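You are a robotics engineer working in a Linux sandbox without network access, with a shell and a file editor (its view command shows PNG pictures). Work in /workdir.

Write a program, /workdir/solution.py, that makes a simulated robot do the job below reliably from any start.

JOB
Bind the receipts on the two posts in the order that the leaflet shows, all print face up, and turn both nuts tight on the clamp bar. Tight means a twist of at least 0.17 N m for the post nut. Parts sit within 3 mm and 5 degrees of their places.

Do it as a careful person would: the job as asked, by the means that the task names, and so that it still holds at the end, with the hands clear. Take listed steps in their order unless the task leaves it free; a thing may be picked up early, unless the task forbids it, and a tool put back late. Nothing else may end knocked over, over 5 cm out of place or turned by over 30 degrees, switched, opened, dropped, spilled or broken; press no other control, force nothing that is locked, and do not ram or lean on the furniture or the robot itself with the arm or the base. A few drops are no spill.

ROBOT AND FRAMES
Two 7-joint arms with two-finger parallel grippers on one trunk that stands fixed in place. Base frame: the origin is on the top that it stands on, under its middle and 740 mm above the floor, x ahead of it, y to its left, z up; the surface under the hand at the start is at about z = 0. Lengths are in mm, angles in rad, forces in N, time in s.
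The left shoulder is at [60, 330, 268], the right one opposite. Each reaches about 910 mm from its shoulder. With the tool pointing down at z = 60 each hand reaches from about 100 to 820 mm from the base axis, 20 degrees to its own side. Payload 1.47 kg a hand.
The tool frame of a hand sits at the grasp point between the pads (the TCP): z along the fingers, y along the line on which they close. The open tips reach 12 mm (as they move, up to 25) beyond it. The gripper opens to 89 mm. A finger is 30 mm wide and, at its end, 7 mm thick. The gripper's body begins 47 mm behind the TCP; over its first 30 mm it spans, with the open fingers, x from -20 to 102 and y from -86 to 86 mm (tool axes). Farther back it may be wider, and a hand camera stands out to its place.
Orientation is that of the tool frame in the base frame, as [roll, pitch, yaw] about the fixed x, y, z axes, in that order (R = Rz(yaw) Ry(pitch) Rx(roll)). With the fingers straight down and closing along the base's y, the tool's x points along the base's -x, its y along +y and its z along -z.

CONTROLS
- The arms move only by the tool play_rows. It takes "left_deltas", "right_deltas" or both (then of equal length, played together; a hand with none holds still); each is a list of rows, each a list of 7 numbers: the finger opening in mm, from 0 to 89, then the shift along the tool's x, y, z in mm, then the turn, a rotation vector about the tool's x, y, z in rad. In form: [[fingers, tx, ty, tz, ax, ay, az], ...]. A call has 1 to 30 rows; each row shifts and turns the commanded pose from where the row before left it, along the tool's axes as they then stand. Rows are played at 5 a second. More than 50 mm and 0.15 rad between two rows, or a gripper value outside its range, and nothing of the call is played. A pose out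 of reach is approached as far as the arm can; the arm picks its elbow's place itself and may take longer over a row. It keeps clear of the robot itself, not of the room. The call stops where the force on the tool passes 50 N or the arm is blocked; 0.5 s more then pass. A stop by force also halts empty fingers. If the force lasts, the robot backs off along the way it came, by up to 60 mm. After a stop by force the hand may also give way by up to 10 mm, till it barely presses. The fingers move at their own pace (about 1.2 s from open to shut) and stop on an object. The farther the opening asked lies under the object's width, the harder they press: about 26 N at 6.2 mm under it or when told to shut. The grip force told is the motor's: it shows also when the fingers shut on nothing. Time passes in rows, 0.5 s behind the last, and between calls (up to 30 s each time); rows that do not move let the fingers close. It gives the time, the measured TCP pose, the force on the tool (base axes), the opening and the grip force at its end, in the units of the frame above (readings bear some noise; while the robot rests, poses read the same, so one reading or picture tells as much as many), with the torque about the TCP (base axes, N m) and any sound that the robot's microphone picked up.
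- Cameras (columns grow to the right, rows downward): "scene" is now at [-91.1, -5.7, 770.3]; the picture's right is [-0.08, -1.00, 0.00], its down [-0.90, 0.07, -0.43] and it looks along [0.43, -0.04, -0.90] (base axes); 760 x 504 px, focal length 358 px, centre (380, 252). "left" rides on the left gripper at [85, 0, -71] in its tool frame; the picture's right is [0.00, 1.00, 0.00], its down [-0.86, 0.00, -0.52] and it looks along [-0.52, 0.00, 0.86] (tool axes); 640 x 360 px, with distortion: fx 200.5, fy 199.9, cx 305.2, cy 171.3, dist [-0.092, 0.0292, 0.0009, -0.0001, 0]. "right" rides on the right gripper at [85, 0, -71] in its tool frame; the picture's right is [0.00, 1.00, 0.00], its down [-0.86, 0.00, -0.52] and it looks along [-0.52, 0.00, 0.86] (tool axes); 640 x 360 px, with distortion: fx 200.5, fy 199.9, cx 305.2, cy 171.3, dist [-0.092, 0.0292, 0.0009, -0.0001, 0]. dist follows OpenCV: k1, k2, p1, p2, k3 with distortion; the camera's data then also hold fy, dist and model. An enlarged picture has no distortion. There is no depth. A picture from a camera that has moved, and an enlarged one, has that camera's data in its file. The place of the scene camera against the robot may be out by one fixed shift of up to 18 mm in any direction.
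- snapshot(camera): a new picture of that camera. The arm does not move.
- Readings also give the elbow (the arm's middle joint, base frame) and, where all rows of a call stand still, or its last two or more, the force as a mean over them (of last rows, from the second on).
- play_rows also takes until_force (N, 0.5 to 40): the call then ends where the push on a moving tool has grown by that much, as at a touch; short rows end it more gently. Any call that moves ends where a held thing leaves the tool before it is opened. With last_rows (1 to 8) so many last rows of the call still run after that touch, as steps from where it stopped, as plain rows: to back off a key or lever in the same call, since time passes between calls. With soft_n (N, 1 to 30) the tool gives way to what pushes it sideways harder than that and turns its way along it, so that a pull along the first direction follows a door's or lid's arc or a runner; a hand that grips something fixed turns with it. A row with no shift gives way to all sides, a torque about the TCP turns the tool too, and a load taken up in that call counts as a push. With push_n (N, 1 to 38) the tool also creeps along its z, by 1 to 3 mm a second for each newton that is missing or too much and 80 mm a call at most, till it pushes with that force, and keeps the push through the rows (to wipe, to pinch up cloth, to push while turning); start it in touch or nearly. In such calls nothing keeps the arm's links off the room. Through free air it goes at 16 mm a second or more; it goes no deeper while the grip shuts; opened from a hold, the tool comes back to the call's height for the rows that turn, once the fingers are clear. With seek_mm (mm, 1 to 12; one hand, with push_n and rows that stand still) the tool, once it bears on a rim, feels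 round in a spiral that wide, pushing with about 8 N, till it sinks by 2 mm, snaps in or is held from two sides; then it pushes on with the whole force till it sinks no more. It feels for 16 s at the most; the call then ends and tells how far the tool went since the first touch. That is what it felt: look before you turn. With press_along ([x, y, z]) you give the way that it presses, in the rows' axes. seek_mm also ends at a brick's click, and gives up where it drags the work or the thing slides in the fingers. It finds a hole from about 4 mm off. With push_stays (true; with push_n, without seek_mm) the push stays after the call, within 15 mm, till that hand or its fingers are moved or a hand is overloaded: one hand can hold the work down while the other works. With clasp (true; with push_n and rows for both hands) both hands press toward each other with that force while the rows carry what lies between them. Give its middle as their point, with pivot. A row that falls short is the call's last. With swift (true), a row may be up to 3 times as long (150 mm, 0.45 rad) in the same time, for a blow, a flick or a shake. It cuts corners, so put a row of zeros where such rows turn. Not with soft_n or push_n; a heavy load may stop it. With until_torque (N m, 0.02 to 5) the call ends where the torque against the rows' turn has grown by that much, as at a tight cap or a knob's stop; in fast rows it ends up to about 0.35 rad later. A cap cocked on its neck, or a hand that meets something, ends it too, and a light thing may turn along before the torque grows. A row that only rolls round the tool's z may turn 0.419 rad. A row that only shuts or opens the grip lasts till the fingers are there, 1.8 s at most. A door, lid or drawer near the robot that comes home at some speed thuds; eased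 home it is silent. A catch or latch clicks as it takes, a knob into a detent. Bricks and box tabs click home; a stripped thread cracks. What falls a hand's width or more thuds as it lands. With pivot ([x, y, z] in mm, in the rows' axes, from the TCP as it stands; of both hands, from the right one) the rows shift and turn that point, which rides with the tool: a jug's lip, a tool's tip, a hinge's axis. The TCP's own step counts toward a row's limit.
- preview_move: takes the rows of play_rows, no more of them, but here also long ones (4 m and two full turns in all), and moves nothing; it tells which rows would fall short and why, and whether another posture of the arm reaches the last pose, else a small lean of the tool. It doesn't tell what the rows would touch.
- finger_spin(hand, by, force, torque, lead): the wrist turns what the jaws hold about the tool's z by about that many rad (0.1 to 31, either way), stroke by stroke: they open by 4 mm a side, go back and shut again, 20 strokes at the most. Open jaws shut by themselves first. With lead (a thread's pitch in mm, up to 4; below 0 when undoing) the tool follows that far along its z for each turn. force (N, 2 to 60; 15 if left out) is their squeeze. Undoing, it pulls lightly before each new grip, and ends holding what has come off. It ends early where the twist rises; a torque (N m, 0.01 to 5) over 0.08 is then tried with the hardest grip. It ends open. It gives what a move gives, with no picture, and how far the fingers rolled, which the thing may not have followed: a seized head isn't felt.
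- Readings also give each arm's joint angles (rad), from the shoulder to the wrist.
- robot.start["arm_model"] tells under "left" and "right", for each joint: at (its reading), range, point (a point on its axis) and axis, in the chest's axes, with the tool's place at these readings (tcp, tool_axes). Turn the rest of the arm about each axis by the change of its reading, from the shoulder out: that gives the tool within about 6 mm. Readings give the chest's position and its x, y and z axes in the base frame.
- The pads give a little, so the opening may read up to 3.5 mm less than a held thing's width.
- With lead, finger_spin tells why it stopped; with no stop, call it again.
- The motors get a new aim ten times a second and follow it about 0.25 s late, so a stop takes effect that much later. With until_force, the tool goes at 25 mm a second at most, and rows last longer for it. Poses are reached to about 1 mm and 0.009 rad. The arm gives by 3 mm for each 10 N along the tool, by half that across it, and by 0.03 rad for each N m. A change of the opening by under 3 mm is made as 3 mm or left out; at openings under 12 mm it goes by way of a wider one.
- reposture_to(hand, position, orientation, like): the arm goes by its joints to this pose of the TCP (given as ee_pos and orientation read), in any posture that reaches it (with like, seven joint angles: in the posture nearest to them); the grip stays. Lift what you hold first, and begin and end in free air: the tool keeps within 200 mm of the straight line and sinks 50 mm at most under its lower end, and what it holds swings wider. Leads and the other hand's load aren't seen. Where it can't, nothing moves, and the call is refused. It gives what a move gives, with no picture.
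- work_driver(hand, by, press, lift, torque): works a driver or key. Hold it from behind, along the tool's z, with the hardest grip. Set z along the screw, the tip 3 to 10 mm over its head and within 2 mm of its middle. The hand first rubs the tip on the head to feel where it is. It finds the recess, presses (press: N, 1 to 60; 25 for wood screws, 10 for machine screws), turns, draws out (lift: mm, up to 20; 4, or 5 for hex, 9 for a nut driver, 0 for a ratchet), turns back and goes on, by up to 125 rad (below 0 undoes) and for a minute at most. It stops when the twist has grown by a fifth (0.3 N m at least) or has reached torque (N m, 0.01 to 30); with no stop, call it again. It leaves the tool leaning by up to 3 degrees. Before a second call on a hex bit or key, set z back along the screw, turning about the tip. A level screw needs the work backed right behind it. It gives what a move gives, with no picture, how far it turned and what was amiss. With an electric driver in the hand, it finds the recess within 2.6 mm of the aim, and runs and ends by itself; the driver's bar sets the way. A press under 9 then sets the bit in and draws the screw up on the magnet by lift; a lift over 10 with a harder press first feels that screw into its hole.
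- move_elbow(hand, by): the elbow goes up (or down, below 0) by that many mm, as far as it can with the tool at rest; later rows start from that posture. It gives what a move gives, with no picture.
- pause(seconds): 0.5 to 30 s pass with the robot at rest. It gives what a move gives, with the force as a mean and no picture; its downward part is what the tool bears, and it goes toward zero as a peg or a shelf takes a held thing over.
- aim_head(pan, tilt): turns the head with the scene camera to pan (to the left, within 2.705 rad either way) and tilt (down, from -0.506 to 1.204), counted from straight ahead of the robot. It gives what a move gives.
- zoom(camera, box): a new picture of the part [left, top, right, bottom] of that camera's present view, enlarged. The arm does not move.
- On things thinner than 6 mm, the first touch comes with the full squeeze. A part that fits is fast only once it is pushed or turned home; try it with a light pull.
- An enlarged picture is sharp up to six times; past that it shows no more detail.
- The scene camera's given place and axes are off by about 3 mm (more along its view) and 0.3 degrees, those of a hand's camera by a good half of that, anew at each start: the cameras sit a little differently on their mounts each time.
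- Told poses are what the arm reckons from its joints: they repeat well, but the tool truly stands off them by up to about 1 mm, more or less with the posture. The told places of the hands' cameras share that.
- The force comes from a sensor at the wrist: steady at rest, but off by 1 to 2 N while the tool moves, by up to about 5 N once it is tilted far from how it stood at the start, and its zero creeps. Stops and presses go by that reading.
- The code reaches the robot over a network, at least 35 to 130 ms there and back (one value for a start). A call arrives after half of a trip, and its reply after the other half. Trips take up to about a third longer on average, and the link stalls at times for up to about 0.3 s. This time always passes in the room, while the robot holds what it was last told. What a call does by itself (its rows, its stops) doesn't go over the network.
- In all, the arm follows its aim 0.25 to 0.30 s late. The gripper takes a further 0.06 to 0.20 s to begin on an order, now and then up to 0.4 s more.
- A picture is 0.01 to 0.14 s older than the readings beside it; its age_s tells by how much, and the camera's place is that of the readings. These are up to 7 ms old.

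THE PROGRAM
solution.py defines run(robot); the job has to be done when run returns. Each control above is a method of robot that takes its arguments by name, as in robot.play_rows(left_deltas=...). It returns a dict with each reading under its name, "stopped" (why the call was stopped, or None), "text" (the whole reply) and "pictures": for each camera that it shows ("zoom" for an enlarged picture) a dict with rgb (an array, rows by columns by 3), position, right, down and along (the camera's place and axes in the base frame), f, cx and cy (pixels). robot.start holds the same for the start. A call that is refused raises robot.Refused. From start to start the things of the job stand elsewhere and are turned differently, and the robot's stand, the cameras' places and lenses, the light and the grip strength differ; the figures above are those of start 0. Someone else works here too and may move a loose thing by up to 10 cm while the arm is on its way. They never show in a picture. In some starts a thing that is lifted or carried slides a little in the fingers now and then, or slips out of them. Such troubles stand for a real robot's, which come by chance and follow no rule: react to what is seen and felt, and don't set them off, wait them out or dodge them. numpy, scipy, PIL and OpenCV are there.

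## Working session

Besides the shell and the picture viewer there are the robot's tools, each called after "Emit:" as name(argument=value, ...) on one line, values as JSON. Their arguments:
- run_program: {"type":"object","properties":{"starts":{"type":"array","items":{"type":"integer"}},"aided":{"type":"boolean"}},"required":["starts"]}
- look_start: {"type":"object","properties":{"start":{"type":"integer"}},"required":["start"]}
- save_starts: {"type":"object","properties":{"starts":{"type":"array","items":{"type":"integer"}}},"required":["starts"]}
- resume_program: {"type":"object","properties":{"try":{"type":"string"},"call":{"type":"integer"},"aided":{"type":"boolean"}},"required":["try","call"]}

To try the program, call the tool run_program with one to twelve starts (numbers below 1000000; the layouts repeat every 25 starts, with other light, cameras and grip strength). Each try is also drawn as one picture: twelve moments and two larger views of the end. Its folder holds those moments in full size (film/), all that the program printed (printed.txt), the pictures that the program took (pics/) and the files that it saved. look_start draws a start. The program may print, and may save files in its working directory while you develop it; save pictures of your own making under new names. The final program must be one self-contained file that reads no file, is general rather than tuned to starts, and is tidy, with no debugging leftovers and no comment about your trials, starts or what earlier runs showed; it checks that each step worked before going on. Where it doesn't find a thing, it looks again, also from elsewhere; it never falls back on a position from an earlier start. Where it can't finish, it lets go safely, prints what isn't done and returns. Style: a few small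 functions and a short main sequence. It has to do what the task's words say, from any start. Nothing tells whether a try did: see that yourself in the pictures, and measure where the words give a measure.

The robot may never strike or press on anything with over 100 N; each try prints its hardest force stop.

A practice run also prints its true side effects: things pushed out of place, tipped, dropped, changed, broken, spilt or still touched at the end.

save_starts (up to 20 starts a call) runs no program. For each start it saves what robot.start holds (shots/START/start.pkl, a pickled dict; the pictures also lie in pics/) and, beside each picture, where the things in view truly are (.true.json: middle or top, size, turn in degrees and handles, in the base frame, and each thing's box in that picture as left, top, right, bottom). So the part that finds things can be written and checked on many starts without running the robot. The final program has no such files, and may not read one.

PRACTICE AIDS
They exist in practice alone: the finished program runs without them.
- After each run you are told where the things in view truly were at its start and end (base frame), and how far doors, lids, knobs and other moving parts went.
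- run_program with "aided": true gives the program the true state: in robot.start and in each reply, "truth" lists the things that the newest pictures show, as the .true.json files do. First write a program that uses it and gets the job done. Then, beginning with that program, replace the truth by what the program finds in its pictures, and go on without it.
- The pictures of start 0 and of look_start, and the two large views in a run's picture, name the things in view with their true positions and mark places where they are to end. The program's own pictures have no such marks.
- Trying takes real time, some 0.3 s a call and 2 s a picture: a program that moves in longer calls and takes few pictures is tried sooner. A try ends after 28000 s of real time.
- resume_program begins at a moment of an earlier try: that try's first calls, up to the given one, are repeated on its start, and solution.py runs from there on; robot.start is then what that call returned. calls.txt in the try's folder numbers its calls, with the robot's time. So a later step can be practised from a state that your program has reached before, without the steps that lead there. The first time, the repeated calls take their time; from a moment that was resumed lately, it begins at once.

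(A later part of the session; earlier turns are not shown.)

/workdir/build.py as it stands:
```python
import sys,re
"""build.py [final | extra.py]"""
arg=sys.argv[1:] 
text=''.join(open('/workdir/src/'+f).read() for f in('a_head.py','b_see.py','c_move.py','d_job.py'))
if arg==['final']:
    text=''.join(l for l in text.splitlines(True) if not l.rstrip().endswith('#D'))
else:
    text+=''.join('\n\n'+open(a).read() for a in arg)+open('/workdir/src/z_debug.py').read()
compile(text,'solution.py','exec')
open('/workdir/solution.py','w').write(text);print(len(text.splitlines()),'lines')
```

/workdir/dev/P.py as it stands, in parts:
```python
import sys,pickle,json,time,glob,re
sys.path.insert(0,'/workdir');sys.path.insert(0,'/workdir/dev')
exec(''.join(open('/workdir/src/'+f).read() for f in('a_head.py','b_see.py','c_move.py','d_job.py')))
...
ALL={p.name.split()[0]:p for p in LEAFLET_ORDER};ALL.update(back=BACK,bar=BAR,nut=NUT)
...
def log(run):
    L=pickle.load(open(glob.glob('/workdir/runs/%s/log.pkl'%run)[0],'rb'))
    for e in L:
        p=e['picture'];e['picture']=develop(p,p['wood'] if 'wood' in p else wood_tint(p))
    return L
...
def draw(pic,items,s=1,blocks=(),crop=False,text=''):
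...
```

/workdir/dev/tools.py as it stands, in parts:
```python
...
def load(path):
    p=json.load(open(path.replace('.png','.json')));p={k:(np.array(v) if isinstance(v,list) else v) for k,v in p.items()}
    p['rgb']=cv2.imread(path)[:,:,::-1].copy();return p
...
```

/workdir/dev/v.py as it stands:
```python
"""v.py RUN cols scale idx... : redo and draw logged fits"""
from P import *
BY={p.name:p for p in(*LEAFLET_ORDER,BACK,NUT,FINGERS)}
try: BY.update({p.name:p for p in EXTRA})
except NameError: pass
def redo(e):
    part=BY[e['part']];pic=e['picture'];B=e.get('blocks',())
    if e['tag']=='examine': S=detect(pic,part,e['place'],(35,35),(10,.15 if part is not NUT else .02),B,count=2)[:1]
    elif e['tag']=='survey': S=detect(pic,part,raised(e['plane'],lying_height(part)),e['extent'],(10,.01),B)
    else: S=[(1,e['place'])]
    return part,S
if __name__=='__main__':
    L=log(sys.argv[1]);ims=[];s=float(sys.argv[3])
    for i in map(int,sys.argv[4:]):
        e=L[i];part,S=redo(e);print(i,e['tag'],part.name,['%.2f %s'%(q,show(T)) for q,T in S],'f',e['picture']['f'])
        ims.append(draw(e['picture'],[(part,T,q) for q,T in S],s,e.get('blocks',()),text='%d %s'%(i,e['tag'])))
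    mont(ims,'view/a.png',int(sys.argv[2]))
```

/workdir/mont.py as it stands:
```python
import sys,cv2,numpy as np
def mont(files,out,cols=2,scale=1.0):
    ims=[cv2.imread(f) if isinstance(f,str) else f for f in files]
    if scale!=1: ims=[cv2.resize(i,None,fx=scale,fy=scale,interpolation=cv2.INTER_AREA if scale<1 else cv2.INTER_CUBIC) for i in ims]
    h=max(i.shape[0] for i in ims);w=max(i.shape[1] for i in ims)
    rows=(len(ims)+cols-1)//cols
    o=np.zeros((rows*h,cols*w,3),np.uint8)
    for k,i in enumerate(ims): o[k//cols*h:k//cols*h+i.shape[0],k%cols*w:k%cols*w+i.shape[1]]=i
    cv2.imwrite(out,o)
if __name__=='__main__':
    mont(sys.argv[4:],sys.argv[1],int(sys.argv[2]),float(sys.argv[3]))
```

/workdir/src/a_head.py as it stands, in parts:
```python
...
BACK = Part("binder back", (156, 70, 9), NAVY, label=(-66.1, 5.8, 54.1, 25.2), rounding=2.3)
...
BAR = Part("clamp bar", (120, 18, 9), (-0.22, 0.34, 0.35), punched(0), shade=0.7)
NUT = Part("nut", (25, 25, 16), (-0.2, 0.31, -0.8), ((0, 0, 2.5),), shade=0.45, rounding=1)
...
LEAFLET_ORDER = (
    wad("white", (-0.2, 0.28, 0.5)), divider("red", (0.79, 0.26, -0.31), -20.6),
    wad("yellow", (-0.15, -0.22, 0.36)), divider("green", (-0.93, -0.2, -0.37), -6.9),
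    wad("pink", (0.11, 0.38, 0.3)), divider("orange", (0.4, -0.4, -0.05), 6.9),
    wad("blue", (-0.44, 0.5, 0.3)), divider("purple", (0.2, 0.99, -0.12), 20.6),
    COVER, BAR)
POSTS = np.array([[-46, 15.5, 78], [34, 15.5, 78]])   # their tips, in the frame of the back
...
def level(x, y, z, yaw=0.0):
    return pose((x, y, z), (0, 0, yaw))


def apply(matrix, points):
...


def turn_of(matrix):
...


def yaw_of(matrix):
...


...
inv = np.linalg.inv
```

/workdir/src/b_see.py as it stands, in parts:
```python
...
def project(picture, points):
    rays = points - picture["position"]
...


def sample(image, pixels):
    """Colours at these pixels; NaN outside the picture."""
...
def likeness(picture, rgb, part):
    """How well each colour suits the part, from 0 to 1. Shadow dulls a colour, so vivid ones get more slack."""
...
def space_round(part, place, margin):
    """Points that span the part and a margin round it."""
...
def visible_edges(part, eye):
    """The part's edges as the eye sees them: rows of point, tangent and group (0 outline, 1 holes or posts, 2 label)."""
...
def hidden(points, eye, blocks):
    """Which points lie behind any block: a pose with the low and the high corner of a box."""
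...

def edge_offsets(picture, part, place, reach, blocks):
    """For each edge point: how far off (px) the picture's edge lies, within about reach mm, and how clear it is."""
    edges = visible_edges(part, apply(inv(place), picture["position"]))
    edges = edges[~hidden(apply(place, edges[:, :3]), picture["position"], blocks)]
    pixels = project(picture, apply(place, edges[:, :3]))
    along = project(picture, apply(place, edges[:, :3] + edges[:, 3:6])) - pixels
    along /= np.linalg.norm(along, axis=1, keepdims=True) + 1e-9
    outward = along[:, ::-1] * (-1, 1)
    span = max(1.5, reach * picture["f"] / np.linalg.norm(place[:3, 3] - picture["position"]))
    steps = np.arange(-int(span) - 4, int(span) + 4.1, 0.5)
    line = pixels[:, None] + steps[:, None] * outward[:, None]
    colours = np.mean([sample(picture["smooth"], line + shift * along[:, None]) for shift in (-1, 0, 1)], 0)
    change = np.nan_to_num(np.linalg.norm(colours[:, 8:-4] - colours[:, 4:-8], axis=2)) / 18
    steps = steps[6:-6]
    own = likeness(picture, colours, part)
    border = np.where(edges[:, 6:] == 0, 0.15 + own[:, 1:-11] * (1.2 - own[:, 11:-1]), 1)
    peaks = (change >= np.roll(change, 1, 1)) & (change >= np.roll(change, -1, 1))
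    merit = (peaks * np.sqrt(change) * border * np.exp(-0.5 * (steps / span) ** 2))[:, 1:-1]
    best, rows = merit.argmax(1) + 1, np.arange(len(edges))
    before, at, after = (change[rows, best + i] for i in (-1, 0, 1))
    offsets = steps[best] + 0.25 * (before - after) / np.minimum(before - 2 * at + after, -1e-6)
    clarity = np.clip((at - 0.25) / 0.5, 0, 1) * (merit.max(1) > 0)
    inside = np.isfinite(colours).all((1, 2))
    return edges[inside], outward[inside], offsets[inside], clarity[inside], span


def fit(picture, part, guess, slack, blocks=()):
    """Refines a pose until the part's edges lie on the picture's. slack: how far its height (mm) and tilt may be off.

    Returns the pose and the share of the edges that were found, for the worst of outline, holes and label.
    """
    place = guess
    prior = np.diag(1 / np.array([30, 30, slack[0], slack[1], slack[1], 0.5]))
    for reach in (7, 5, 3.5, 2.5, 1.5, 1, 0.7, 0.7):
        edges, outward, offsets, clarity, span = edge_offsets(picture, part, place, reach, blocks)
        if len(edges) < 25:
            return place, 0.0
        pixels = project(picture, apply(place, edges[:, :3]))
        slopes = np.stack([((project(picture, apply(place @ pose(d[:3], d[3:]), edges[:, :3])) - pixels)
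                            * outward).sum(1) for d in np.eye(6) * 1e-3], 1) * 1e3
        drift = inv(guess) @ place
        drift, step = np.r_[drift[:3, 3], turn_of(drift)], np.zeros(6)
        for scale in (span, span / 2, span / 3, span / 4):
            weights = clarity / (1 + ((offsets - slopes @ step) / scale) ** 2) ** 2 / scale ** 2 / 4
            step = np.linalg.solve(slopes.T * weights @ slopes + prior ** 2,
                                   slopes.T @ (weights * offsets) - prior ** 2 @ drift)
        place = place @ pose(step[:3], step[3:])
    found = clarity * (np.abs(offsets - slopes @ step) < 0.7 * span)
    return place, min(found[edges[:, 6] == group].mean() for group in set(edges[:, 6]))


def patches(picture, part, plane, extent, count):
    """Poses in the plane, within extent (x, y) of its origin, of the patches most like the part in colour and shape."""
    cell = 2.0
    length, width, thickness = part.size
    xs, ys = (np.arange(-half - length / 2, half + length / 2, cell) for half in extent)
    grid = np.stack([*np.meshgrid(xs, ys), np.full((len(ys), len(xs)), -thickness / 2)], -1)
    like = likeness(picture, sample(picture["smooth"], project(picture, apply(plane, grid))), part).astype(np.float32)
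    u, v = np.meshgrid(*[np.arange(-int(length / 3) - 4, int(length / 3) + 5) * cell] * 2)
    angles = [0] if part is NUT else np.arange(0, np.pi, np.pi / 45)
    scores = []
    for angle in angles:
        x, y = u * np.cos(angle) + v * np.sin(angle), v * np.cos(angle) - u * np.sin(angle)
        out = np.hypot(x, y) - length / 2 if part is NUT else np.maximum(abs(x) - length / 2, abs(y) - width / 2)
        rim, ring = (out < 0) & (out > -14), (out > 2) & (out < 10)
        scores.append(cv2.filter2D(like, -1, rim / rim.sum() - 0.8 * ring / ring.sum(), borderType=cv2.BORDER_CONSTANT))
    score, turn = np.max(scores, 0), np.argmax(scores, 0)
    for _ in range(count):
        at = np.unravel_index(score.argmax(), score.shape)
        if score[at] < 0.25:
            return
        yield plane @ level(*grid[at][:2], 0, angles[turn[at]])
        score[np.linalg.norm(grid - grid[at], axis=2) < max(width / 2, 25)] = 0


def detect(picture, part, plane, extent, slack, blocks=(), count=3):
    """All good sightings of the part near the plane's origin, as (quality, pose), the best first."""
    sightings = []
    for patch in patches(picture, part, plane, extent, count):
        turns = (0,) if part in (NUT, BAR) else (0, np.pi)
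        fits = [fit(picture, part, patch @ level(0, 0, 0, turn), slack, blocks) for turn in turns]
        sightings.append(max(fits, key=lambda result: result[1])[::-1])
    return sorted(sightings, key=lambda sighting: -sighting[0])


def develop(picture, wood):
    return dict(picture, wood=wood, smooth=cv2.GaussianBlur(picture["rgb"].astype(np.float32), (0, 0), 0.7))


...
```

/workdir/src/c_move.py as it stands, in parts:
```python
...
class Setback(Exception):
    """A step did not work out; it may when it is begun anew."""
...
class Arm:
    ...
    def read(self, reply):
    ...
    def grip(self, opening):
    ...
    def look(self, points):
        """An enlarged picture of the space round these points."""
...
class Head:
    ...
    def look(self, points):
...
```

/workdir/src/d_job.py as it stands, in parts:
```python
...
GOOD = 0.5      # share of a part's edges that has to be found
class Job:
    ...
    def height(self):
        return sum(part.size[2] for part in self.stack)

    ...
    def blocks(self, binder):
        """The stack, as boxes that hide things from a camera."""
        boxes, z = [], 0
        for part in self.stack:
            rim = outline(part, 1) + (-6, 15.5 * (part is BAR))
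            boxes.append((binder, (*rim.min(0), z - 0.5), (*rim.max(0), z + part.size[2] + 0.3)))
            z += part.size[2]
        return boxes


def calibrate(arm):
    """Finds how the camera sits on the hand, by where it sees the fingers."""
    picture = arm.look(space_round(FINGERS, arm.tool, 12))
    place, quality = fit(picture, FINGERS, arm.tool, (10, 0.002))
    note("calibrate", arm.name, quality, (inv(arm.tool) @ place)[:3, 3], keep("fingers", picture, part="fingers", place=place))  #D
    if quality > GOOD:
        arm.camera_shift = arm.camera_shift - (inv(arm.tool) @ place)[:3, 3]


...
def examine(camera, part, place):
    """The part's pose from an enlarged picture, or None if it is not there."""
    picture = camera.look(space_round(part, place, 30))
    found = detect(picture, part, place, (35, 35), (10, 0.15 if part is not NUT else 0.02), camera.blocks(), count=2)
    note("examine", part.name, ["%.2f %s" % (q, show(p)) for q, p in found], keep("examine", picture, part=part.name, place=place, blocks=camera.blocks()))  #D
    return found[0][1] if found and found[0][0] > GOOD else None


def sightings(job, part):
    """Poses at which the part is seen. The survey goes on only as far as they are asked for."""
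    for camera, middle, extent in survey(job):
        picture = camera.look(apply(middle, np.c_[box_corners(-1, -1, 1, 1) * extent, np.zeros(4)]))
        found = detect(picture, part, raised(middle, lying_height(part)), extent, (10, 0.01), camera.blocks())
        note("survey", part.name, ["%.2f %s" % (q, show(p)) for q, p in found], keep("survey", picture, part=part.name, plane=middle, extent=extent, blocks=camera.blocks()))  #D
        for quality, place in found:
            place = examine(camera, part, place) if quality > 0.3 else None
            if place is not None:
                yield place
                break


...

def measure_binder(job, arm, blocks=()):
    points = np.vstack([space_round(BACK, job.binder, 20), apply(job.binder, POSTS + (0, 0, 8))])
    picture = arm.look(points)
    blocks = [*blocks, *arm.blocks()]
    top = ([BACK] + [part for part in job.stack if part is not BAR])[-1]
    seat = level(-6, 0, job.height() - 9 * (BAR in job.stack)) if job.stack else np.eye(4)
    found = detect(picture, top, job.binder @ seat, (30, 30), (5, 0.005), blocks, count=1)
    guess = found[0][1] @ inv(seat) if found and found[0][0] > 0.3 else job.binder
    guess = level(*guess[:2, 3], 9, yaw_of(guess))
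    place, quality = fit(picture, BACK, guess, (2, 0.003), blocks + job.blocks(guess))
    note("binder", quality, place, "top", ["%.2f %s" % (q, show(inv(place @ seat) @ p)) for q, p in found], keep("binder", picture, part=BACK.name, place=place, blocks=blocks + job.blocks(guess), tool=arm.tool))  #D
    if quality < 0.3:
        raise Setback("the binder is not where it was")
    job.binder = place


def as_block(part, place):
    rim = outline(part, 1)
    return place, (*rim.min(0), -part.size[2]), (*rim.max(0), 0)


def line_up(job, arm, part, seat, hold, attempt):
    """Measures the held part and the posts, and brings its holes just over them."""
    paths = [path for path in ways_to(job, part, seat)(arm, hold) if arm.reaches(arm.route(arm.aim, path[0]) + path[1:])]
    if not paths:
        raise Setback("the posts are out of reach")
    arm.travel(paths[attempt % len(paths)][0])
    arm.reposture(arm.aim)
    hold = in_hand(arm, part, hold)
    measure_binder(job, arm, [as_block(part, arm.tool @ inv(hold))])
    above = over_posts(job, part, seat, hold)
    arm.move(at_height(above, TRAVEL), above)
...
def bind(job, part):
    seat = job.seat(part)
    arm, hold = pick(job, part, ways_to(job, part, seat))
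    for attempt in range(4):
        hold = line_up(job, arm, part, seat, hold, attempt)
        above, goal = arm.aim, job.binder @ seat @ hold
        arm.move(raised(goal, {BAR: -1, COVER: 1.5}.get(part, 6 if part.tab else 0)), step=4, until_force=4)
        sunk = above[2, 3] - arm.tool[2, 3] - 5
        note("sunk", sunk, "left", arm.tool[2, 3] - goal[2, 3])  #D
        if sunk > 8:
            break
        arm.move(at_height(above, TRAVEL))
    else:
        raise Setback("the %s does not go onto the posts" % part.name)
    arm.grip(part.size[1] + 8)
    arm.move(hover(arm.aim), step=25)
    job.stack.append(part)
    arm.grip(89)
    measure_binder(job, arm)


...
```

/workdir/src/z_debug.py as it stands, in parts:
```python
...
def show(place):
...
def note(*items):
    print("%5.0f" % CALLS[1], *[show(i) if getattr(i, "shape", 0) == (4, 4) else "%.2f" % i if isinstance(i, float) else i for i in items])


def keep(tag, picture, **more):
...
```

View /workdir/view/a.png

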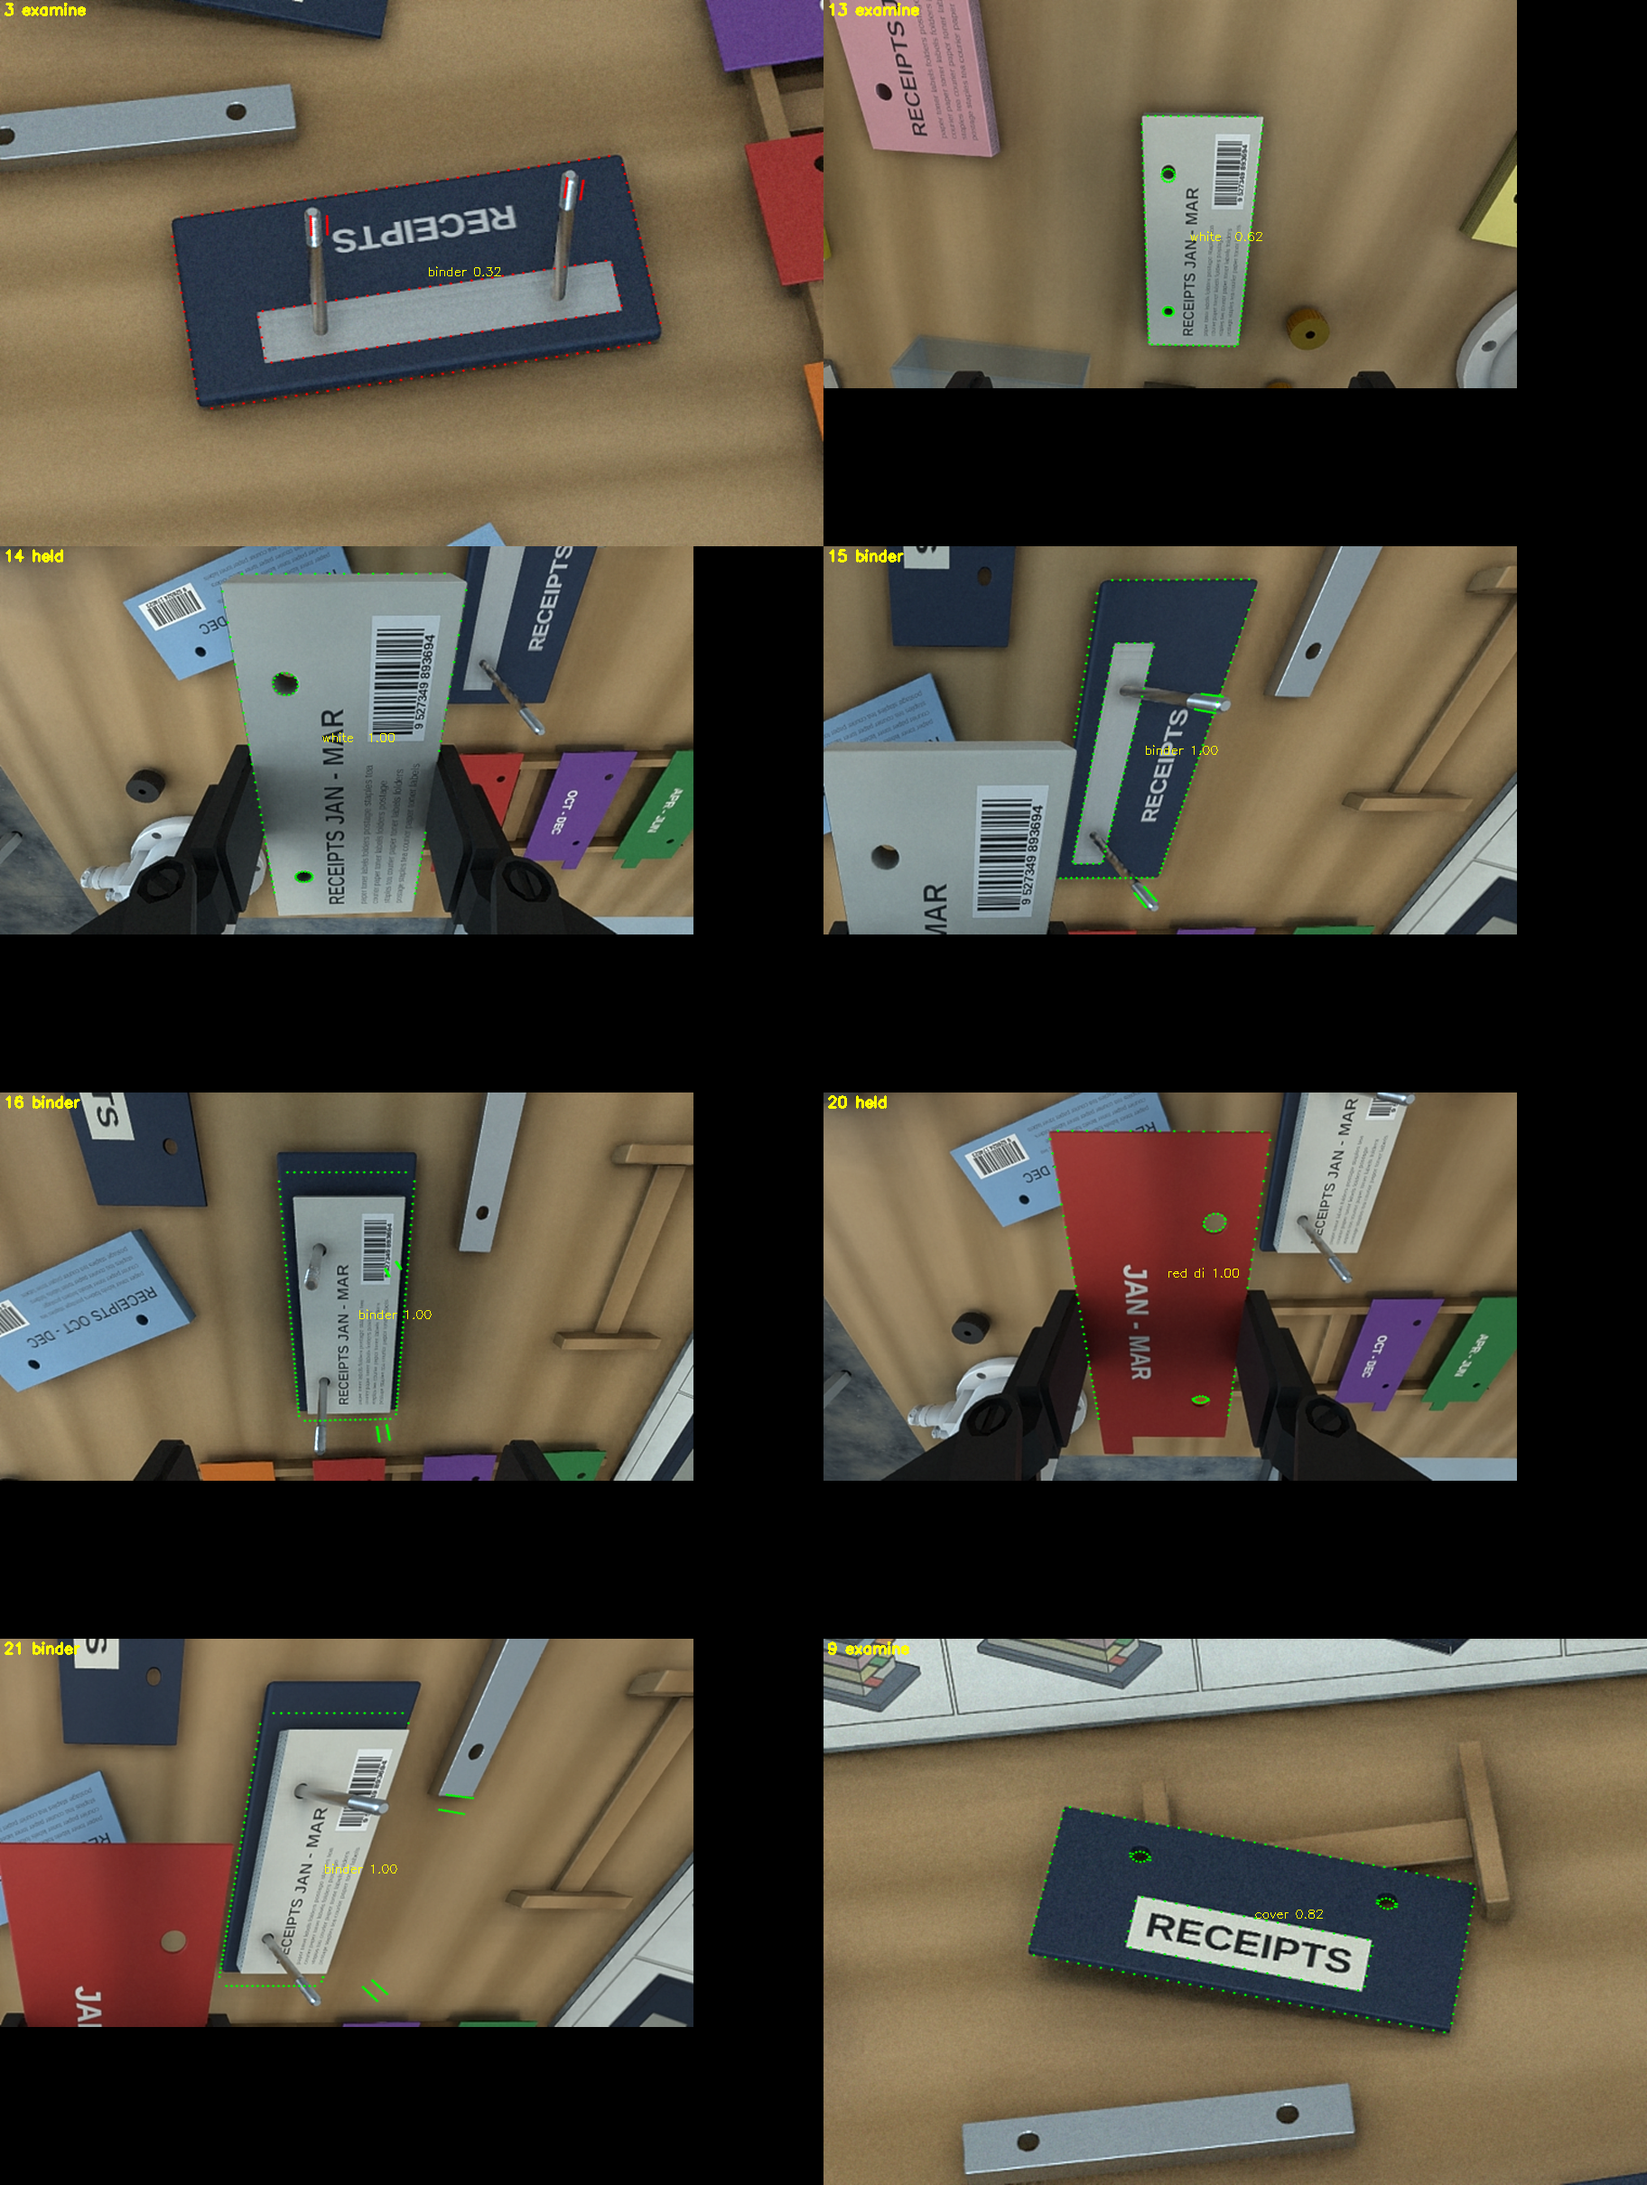

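```bash
cd /workdir && python - <<'E'
s=open('src/b_see.py').read()
a=s.index('def edge_offsets(');b=s.index('def fit(')
s=s[:a]+'''def edge_offsets(picture, part, place, reach, blocks):
    """For each edge point: how far off (px) the picture's edge lies, within about reach mm, and how clear it is."""
    edges = visible_edges(part, apply(inv(place), picture["position"]))
    edges = edges[~hidden(apply(place, edges[:, :3]), picture["position"], blocks)]
    rims = np.c_[edges[:, :2], edges[:, 2] * (edges[:, 2] != -part.size[2])]
    pixels, along, rims = (project(picture, apply(place, p)) for p in (edges[:, :3], edges[:, :3] + edges[:, 3:6], rims))
    along = (along - pixels) / (np.linalg.norm(along - pixels, axis=1, keepdims=True) + 1e-9)
    outward = along[:, ::-1] * (-1, 1)
    span = max(1.5, reach * picture["f"] / np.linalg.norm(place[:3, 3] - picture["position"]))
    steps = np.arange(-int(1.5 * span) - 5, int(1.5 * span) + 5.1, 0.5)
    across = pixels[:, None] + steps[:, None] * outward[:, None]
    colours = np.mean([sample(picture["smooth"], across + shift * along[:, None]) for shift in (-1, 0, 1)], 0)
    change = np.nan_to_num(np.linalg.norm(colours[:, 8:-4] - colours[:, 4:-8], axis=2))
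    steps, to_rim = steps[6:-6], ((rims - pixels) * outward).sum(1, keepdims=True)
    steps = np.where(abs(steps - to_rim) < abs(steps), steps - to_rim, steps)     # a wall shows by its rim or its foot
    own = likeness(picture, colours, part)
    border = np.where(edges[:, 6:] == 0, 0.15 + own[:, 1:-11] * (1.2 - own[:, 11:-1]), 1)
    peaks = (change >= np.roll(change, 1, 1)) & (change >= np.roll(change, -1, 1))
    merit = (peaks * np.sqrt(change) * border * np.exp(-0.5 * (steps / span) ** 2))[:, 1:-1]
    best, rows = merit.argmax(1) + 1, np.arange(len(edges))
    before, at, after = (change[rows, best + i] for i in (-1, 0, 1))
    offsets = steps[rows, best] + 0.25 * (before - after) / np.minimum(before - 2 * at + after, -1e-6)
    clarity = np.clip((at - 4) / 8, 0, 1) * (merit.max(1) > 0)
    inside = np.isfinite(colours).all((1, 2))
    return edges[inside], outward[inside], offsets[inside], clarity[inside], span


'''+s[b:]
s=s.replace('np.arange(0, np.pi, np.pi / 45)','np.radians(np.arange(-88, 90, 4))')
a=s.index('def detect(');b=s.index('def develop(')
s=s[:a]+'''def detect(picture, part, plane, extent, tilts, blocks=(), count=3):
    """Sightings of the part near the plane's origin, as (quality, pose), the best first.

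    tilts: how far it may be tilted; a later one has to fit clearly better to be believed.
    """
    sightings = []
    for patch in patches(picture, part, plane, extent, count):
        fits = [(*fit(picture, part, patch @ level(0, 0, 0, turn), (10, tilt), blocks), 0.08 * rank)
                for turn in ((0,) if part in (NUT, BAR) else (0, np.pi)) for rank, tilt in enumerate(tilts)]
        place, quality, _ = max(fits, key=lambda result: result[1] - result[2])
        sightings.append((quality, place))
    return sorted(sightings, key=lambda sighting: -sighting[0])


'''+s[b:]
open('src/b_see.py','w').write(s)

s=open('src/d_job.py').read()
s=s.replace('(35, 35), (10, 0.15 if part is not NUT else 0.02), camera','(35, 35), (0.003,) if part in (NUT, BACK) else (0.003, 0.15), camera')
s=s.replace('extent, (10, 0.01), camera','extent, (0.003,), camera')
a=s.index('def measure_binder(');b=s.index('def as_block(')
s=s[:a]+'''def measure_binder(job, arm, blocks=()):
    """Brings the pose of the back up to date. Returns the picture."""
    picture = arm.look(np.vstack([space_round(BACK, job.binder, 15), apply(job.binder, POSTS + (0, 0, 8))]))
    blocks = [*blocks, *arm.blocks()]
    top, seat = [(part, seat) for part, seat in [(BACK, np.eye(4))] + job.stack if part is not BAR][-1]
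    guesses = [job.binder] + [patch @ inv(seat) for patch in patches(picture, top, job.binder @ seat, (60, 60), 1)]
    fits = []
    for place in guesses:
        for _ in range(2):
            place = level(*place[:2, 3], 9, yaw_of(place))
            place, quality = fit(picture, BACK, place, (1.5, 0.002), blocks + job.blocks(place))
        fits.append((place, quality))
    place, quality = max(fits, key=lambda result: result[1])
    note("binder", ["%.2f %s" % (q, show(p)) for p, q in fits], keep("binder", picture, part=BACK.name, place=place, blocks=blocks + job.blocks(place), tool=arm.tool, n=len(job.stack)))  #D
    if quality < 0.3:
        raise Setback("the binder is not where it was")
    job.binder = place
    return picture


def seated(job, arm, part, seat):
    """Whether the part lies in its place on the posts."""
    posts = [(job.binder, (x - 5, y - 5, 0), (x + 5, y + 5, z)) for x, y, z in POSTS]
    picture = arm.look(space_round(part, job.binder @ seat, 15))
    place, quality = fit(picture, part, job.binder @ seat, (10, 0.05), arm.blocks() + posts)
    off = inv(job.binder @ seat) @ place
    note("seated", quality, off, keep("seated", picture, part=part.name, place=place, blocks=arm.blocks() + posts))  #D
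    return quality > GOOD and np.abs(off[:3, 3]).max() < 3 and np.linalg.norm(turn_of(off)) < 0.06


'''+s[b:]
s=s.replace('return sum(part.size[2] for part in self.stack)','return sum(part.size[2] for part, _ in self.stack)')
a=s.index('        boxes, z = [], 0');b=s.index('def calibrate(')
s=s[:a]+'''        return [as_block(part, binder @ seat) for part, seat in self.stack]


'''+s[b:]
s=s.replace('(*rim.min(0), -part.size[2]), (*rim.max(0), 0)','(*rim.min(0), -part.size[2] - 0.5), (*rim.max(0), 0.3)')
s=s.replace('''    job.stack.append(part)
    arm.grip(89)
    measure_binder(job, arm)
''','''    job.stack.append((part, seat))
    arm.grip(89)
    measure_binder(job, arm)
    seated(job, arm, part, seat)
''')
open('src/d_job.py','w').write(s)
s=open('dev/v.py').read()
s=s.replace("(35,35),(10,.15 if part is not NUT else .02)","(35,35),(0.003,) if part in (NUT, BACK) else (0.003, 0.15)").replace("(10,.01)","(.003,)")
open('dev/v.py','w').write(s)
s=open('src/z_debug.py').read()
s=s.replace('isinstance(i, float)','isinstance(i, (float, np.floating))')
open('src/z_debug.py','w').write(s)
E
python dev/v.py 013_start0 2 1.2 3 4 7 9 10 12 13 18 19; python build.py
```

```text
3 examine binder back ['0.72 [317.9 -75.6 -3.3 y90.6 t0.2]'] f 2408.0
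4 examine binder back ['0.20 [456.5 -34.4 9.2 y68.8 t0.2]'] f 2475.7
7 examine binder back ['0.92 [303.6 -68.3 9.4 y90.7 t0.2]'] f 682.8
9 examine cover ['0.35 [452.0 -22.7 12.0 y68.4 t0.2]'] f 2695.5
10 examine cover ['0.98 [448.2 -16.0 11.6 y-106.7 t7.2]'] f 374.2
12 examine white wad ['0.96 [322.2 284.0 -4.6 y-81.9 t0.4]'] f 2286.0
13 examine white wad ['1.00 [305.8 289.9 12.6 y-82.1 t0.1]'] f 383.0
18 examine red divider ['0.97 [323.1 -260.7 -0.2 y-88.6 t0.3]'] f 2593.6
19 examine red divider ['1.00 [309.4 -252.7 13.2 y-88.4 t0.1]'] f 367.0
783 lines
```

Emit:
run_program(starts=[0])

```text
start 0: the program crashed; ended at 36 s after 28 calls; force stops 0; side effects: none; picture: runs/014_start0/film.png
truly, at the start (base frame, mm): binder back middle [305.0, -68.0, 44.0], turned 91.0 degrees; receipt wad middle [306.0, 291.0, 6.0], turned -82.0 degrees; tab divider middle [309.0, -259.0, 13.0], turned -88.0 degrees; receipt wad middle [133.0, 201.0, 6.0], turned -93.0 degrees; tab divider middle [479.0, -254.0, 13.0], turned -88.0 degrees; receipt wad middle [443.0, 196.0, 6.0], turned -85.0 degrees; tab divider middle [224.0, -261.0, 13.0], turned -88.0 degrees; receipt wad middle [140.0, -77.0, 6.0], turned -158.0 degrees; tab divider middle [394.0, -256.0, 13.0], turned -88.0 degrees; binder cover middle [449.0, -15.0, 11.0], turned -107.0 degrees; clamp bar middle [377.0, 24.0, 5.0], turned -91.0 degrees; post nut middle [40.0, -223.0, 8.0], turned 110.0 degrees; post nut middle [308.0, 115.0, 8.0], turned 137.0 degrees; divider rest middle [352.0, -250.0, 6.0], turned -88.0 degrees; leaflet middle [632.0, -50.0, 133.0], turned -92.0 degrees; cover rest middle [475.0, -40.0, 6.0], turned -90.0 degrees
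truly, at the end (base frame, mm): binder back middle [305.0, -68.0, 44.0], turned 91.0 degrees; receipt wad middle [306.0, 291.0, 6.0], turned -82.0 degrees; tab divider middle [309.0, -259.0, 13.0], turned -88.0 degrees; receipt wad middle [133.0, 201.0, 6.0], turned -93.0 degrees; tab divider middle [479.0, -254.0, 13.0], turned -88.0 degrees; receipt wad middle [443.0, 196.0, 6.0], turned -85.0 degrees; tab divider middle [224.0, -261.0, 13.0], turned -88.0 degrees; receipt wad middle [140.0, -77.0, 6.0], turned -158.0 degrees; tab divider middle [394.0, -256.0, 13.0], turned -88.0 degrees; binder cover middle [449.0, -15.0, 11.0], turned -107.0 degrees; clamp bar middle [377.0, 24.0, 5.0], turned -91.0 degrees; post nut middle [40.0, -223.0, 8.0], turned 110.0 degrees; post nut middle [308.0, 115.0, 8.0], turned 137.0 degrees; roll hood middle [415.0, 440.0, 25.0], turned -90.0 degrees; print head middle [305.0, 455.0, 6.0], turned -90.0 degrees; thumb nut middle [230.0, 395.0, 8.0], turned -90.0 degrees
    1 calibrate right 0.99 [ 1.68 -3.3  -1.13] 0
    1 calibrate left 0.98 [ 3.28 -1.14 -2.59] 1
   17 survey binder back ['0.99 [317.7 -75.7 -2.8 y90.7 t0.0]', '0.50 [454.7 -10.4 8.4 y69.8 t0.0]', '0.25 [317.5 -43.1 -3.1 y90.7 t0.0]'] 2
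   17 examine binder back ['0.71 [318.0 -75.6 -3.3 y90.6 t0.2]', '0.15 [317.4 -40.3 -3.2 y90.8 t0.0]'] 3
   17 survey cover ['0.90 [455.2 -22.7 9.9 y-110.4 t0.0]', '0.43 [299.3 -65.0 15.7 y89.9 t0.0]', '0.38 [461.3 5.1 14.1 y68.5 t0.0]'] 4
   17 examine cover ['0.33 [464.6 5.0 9.2 y70.6 t3.4]', '0.31 [454.1 -22.7 9.3 y68.4 t0.0]'] 5
   17 examine cover ['0.24 [301.6 -65.0 12.7 y89.9 t0.0]', '0.20 [332.7 -83.4 9.5 y-90.6 t10.6]'] 6
   17 examine cover ['0.32 [461.1 5.1 14.4 y68.4 t0.0]', '0.24 [450.5 -22.6 13.9 y68.4 t0.0]'] 7
   21 survey cover [] 8
   24 survey cover ['0.39 [294.6 -53.2 -3.1 y90.6 t0.0]', '0.10 [326.5 -57.8 9.6 y-89.3 t0.0]', '0.06 [326.9 -91.7 9.9 y-89.3 t0.0]'] 9
   24 examine cover ['0.14 [323.4 -79.7 -8.3 y-89.3 t0.0]', '0.05 [314.4 -51.2 -3.4 y95.6 t0.0]'] 10
   33 survey cover ['0.21 [292.9 -54.7 13.5 y82.5 t0.0]', '0.13 [326.2 -88.7 9.6 y90.6 t0.0]', '0.06 [326.9 -56.0 15.5 y-89.4 t0.0]'] 11
   36 survey cover [] 12
end: robot time 36, calls 28, cpu 4
Traceback (most recent call last):
  File "solution.py", line 780, in run
    plain_run(Spy(robot))
    ~~~~~~~~~^^^^^^^^^^^^
  File "solution.py", line 733, in run
    set_aside(job, COVER, level(200, 50, 3, -1.57))
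    ~~~~~~~~~^^^^^^^^^^^^^^^^^^^^^^^^^^^^^^^^^^^^^^
  File "solution.py", line 720, in set_aside
    arm, hold = pick(job, part, paths)
                ~~~~^^^^^^^^^^^^^^^^^^
  File "solution.py", line 610, in pick
    raise Setback("the %s could not be picked up" % part.name)
<run_path>.Setback: the cover could not be picked up
```

```bash
cd /workdir && grep -v -e survey -e choose runs/014_start0/printed.txt | cut -c1-200
```

```text
    1 calibrate right 0.99 [ 1.68 -3.3  -1.13] 0
    1 calibrate left 0.98 [ 3.28 -1.14 -2.59] 1
   17 examine binder back ['0.71 [318.0 -75.6 -3.3 y90.6 t0.2]', '0.15 [317.4 -40.3 -3.2 y90.8 t0.0]'] 3
   17 examine cover ['0.33 [464.6 5.0 9.2 y70.6 t3.4]', '0.31 [454.1 -22.7 9.3 y68.4 t0.0]'] 5
   17 examine cover ['0.24 [301.6 -65.0 12.7 y89.9 t0.0]', '0.20 [332.7 -83.4 9.5 y-90.6 t10.6]'] 6
   17 examine cover ['0.32 [461.1 5.1 14.4 y68.4 t0.0]', '0.24 [450.5 -22.6 13.9 y68.4 t0.0]'] 7
   24 examine cover ['0.14 [323.4 -79.7 -8.3 y-89.3 t0.0]', '0.05 [314.4 -51.2 -3.4 y95.6 t0.0]'] 10
end: robot time 36, calls 28, cpu 4
Traceback (most recent call last):
  File "solution.py", line 780, in run
    plain_run(Spy(robot))
    ~~~~~~~~~^^^^^^^^^^^^
  File "solution.py", line 733, in run
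    set_aside(job, COVER, level(200, 50, 3, -1.57))
    ~~~~~~~~~^^^^^^^^^^^^^^^^^^^^^^^^^^^^^^^^^^^^^^
  File "solution.py", line 720, in set_aside
    arm, hold = pick(job, part, paths)
                ~~~~^^^^^^^^^^^^^^^^^^
  File "solution.py", line 610, in pick
    raise Setback("the %s could not be picked up" % part.name)
<run_path>.Setback: the cover could not be picked up
```

```bash
cd /workdir && cat > dev/bench.py <<'E'
"""convergence of detect on close views, from disturbed planes"""
from P import *
import os
BY={p.name:p for p in(*LEAFLET_ORDER,BACK,NUT)}
def cases():
    C=[]
    for r in sys.argv[2:]:
      for d in sorted(glob.glob('runs/'+r)):
        for i,e in enumerate(log(d[5:])):
            if e['tag']=='examine': parts,T=[BY[e['part']]],e['place']
            elif 'truth' in e:
                t=e['truth'];parts=[p for p in ALL.values() if p.name.split()[-1]==t['name'].split()[-1]];T=level(*t['centre'][:2],12,np.radians(t['yaw']))
            else: continue
            if not re.search(sys.argv[1],parts[0].name): continue
            C.append((d[5:],i,e,parts,level(*T[:3,3],yaw_of(T))))
    return C
cache='/tmp/bench.pkl';K=pickle.load(open(cache,'rb')) if os.path.exists(cache) else {}
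rng=np.random.default_rng(0);tot={};t0=time.time()
for d,i,e,parts,T in cases():
    R=[]
    if (d,i) in K: parts=[BY[K[d,i][2]]]
    for p in parts:
      for k in range(4 if len(parts)==1 else 1):
        G=T@level(*rng.uniform(-10,10,2),rng.uniform(-6,6),rng.uniform(-.2,.2))
        S=detect(e['picture'],p,G,(35,35),(.003,) if p in(NUT,BACK) else (.003,.15),e['blocks'],count=1)
        R.append((*S[0],p.name) if S else (0,G,p.name))
    b=max(R+([K[d,i]] if (d,i) in K else []),key=lambda r:r[0]);K[d,i]=b
    if b[0]<.55 or len(parts)>1: continue
    ok=[r[0]>.5 and np.abs(r[1][:3,3]-b[1][:3,3]).max()<(3 if e['picture']['f']>1200 else 1.2) for r in R]
    t=tot.setdefault(b[2].split()[-1],[0,0,[]]);t[0]+=sum(ok);t[1]+=len(ok);t[2]+=[r[0] for r in R]
    if not all(ok): print(d,i,b[2],'best %.2f'%b[0],show(b[1]),['%.2f %s'%(r[0],show(inv(b[1])@r[1])) for r,o in zip(R,ok) if not o][:2])
pickle.dump(K,open(cache,'wb'));print({k:(v[0],v[1],round(float(np.mean(v[2])),2)) for k,v in tot.items()},'%.0fs'%(time.time()-t0))
E
python dev/bench.py . '011*' '013*' '014*' >/dev/null; python dev/bench.py . '011*' '013*' '014*'
```

```text
011_start1 15 nut best 0.97 [196.6 68.7 12.3 y77.2 t0.0] ['0.97 [-0.8 0.0 -1.6 y-3.3 t0.0]', '0.72 [1.8 -0.0 3.4 y-4.2 t0.0]']
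011_start1 16 nut best 1.00 [258.2 -117.0 13.6 y-73.1 t0.0] ['0.94 [1.4 0.2 -2.7 y17.4 t0.0]', '0.88 [1.4 0.2 -2.7 y6.9 t0.0]']
011_start12 10 purple divider best 1.00 [250.5 -572.1 14.1 y-111.2 t0.1] ['0.28 [-0.2 -9.3 -0.4 y-180.0 t0.1]', '0.28 [-0.2 -9.3 -0.4 y-180.0 t0.1]']
011_start12 18 clamp bar best 1.00 [401.9 -310.8 9.7 y-88.1 t0.0] ['0.41 [19.9 -66.2 12.4 y3.6 t0.0]', '0.31 [19.9 -66.3 12.3 y3.6 t0.0]']
011_start12 19 nut best 0.75 [226.5 -312.5 15.6 y98.9 t0.0] ['0.69 [-0.8 0.0 -1.5 y0.5 t0.0]', '0.69 [-0.6 0.0 -1.2 y-4.5 t0.0]']
011_start3 8 purple divider best 0.99 [361.4 -257.9 8.3 y-76.8 t0.0] ['0.34 [-0.4 -5.7 -1.0 y-6.4 t8.3]', '0.28 [0.2 -9.8 0.3 y179.8 t0.0]']
011_start3 13 nut best 0.93 [261.1 -45.1 12.1 y36.6 t0.0] ['0.75 [-1.1 0.0 -2.3 y3.7 t0.0]', '0.81 [-1.0 0.1 -2.0 y-3.7 t0.0]']
011_start3 14 nut best 0.75 [223.6 -128.8 10.2 y-91.9 t0.0] ['0.69 [0.6 0.0 -1.3 y-10.2 t0.0]', '0.69 [0.7 0.0 -1.4 y-7.2 t0.0]']
011_start5 11 purple divider best 1.00 [380.0 -345.7 13.6 y-94.7 t0.0] ['0.18 [2.4 20.2 1.1 y164.9 t0.1]']
011_start5 13 red divider best 1.00 [297.4 -341.0 13.8 y-94.6 t0.1] ['0.21 [-1.0 -5.1 1.3 y-6.5 t0.1]']
013_start0 9 cover best 0.89 [461.7 -23.6 0.3 y-106.8 t7.2] ['0.30 [0.5 -9.8 10.9 y174.8 t7.2]', '0.26 [0.5 -10.3 11.6 y174.8 t7.2]']
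014_start0 5 cover best 0.89 [461.9 -23.6 0.0 y-106.8 t7.2] ['0.24 [-0.1 -5.9 6.1 y174.8 t7.2]']
014_start0 7 cover best 0.91 [462.0 -23.6 -0.0 y-106.7 t7.3] ['0.35 [0.5 -10.1 11.3 y174.7 t7.3]', '0.29 [0.5 -10.5 11.9 y174.7 t7.3]']
{'back': (np.int64(56), 56, 0.9), 'divider': (np.int64(54), 60, 0.93), 'cover': (np.int64(25), 32, 0.81), 'bar': (np.int64(14), 16, 0.92), 'nut': (np.int64(16), 28, 0.79), 'wad': (np.int64(68), 68, 1.0)} 37s
```

```bash
cd /workdir && cat > /tmp/f.py <<'E'
import sys;sys.path.insert(0,'/workdir/dev')
from P import *
K=pickle.load(open('/tmp/bench.pkl','rb'));BY={p.name:p for p in(*LEAFLET_ORDER,BACK,NUT)};ims=[]
for d,i in(('011_start12',10),('011_start3',8),('011_start5',13),('013_start0',9),('011_start12',18),('011_start3',14)):
    e=log(d)[i];q,T,n=K[d,i];p=BY[n];pic=e['picture']
    G=level(*T[:2,3],12,yaw_of(T)+.1);Ps=list(patches(pic,p,G,(35,35),1))
    im=draw(pic,[(p,T,q)]+[(p,x,0) for x in Ps]);l=likeness(pic,pic['smooth'],p)
    ims+=[cv2.resize(x,(520,int(520*x.shape[0]/x.shape[1]))) for x in(im,cv2.cvtColor((l*255).astype(np.uint8),cv2.COLOR_GRAY2BGR))]
mont([ims[i] for i in(0,2,4,1,3,5,6,8,10,7,9,11)],'view/a.png',3)
E
python /tmp/f.py
```

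```text
(no output)
```

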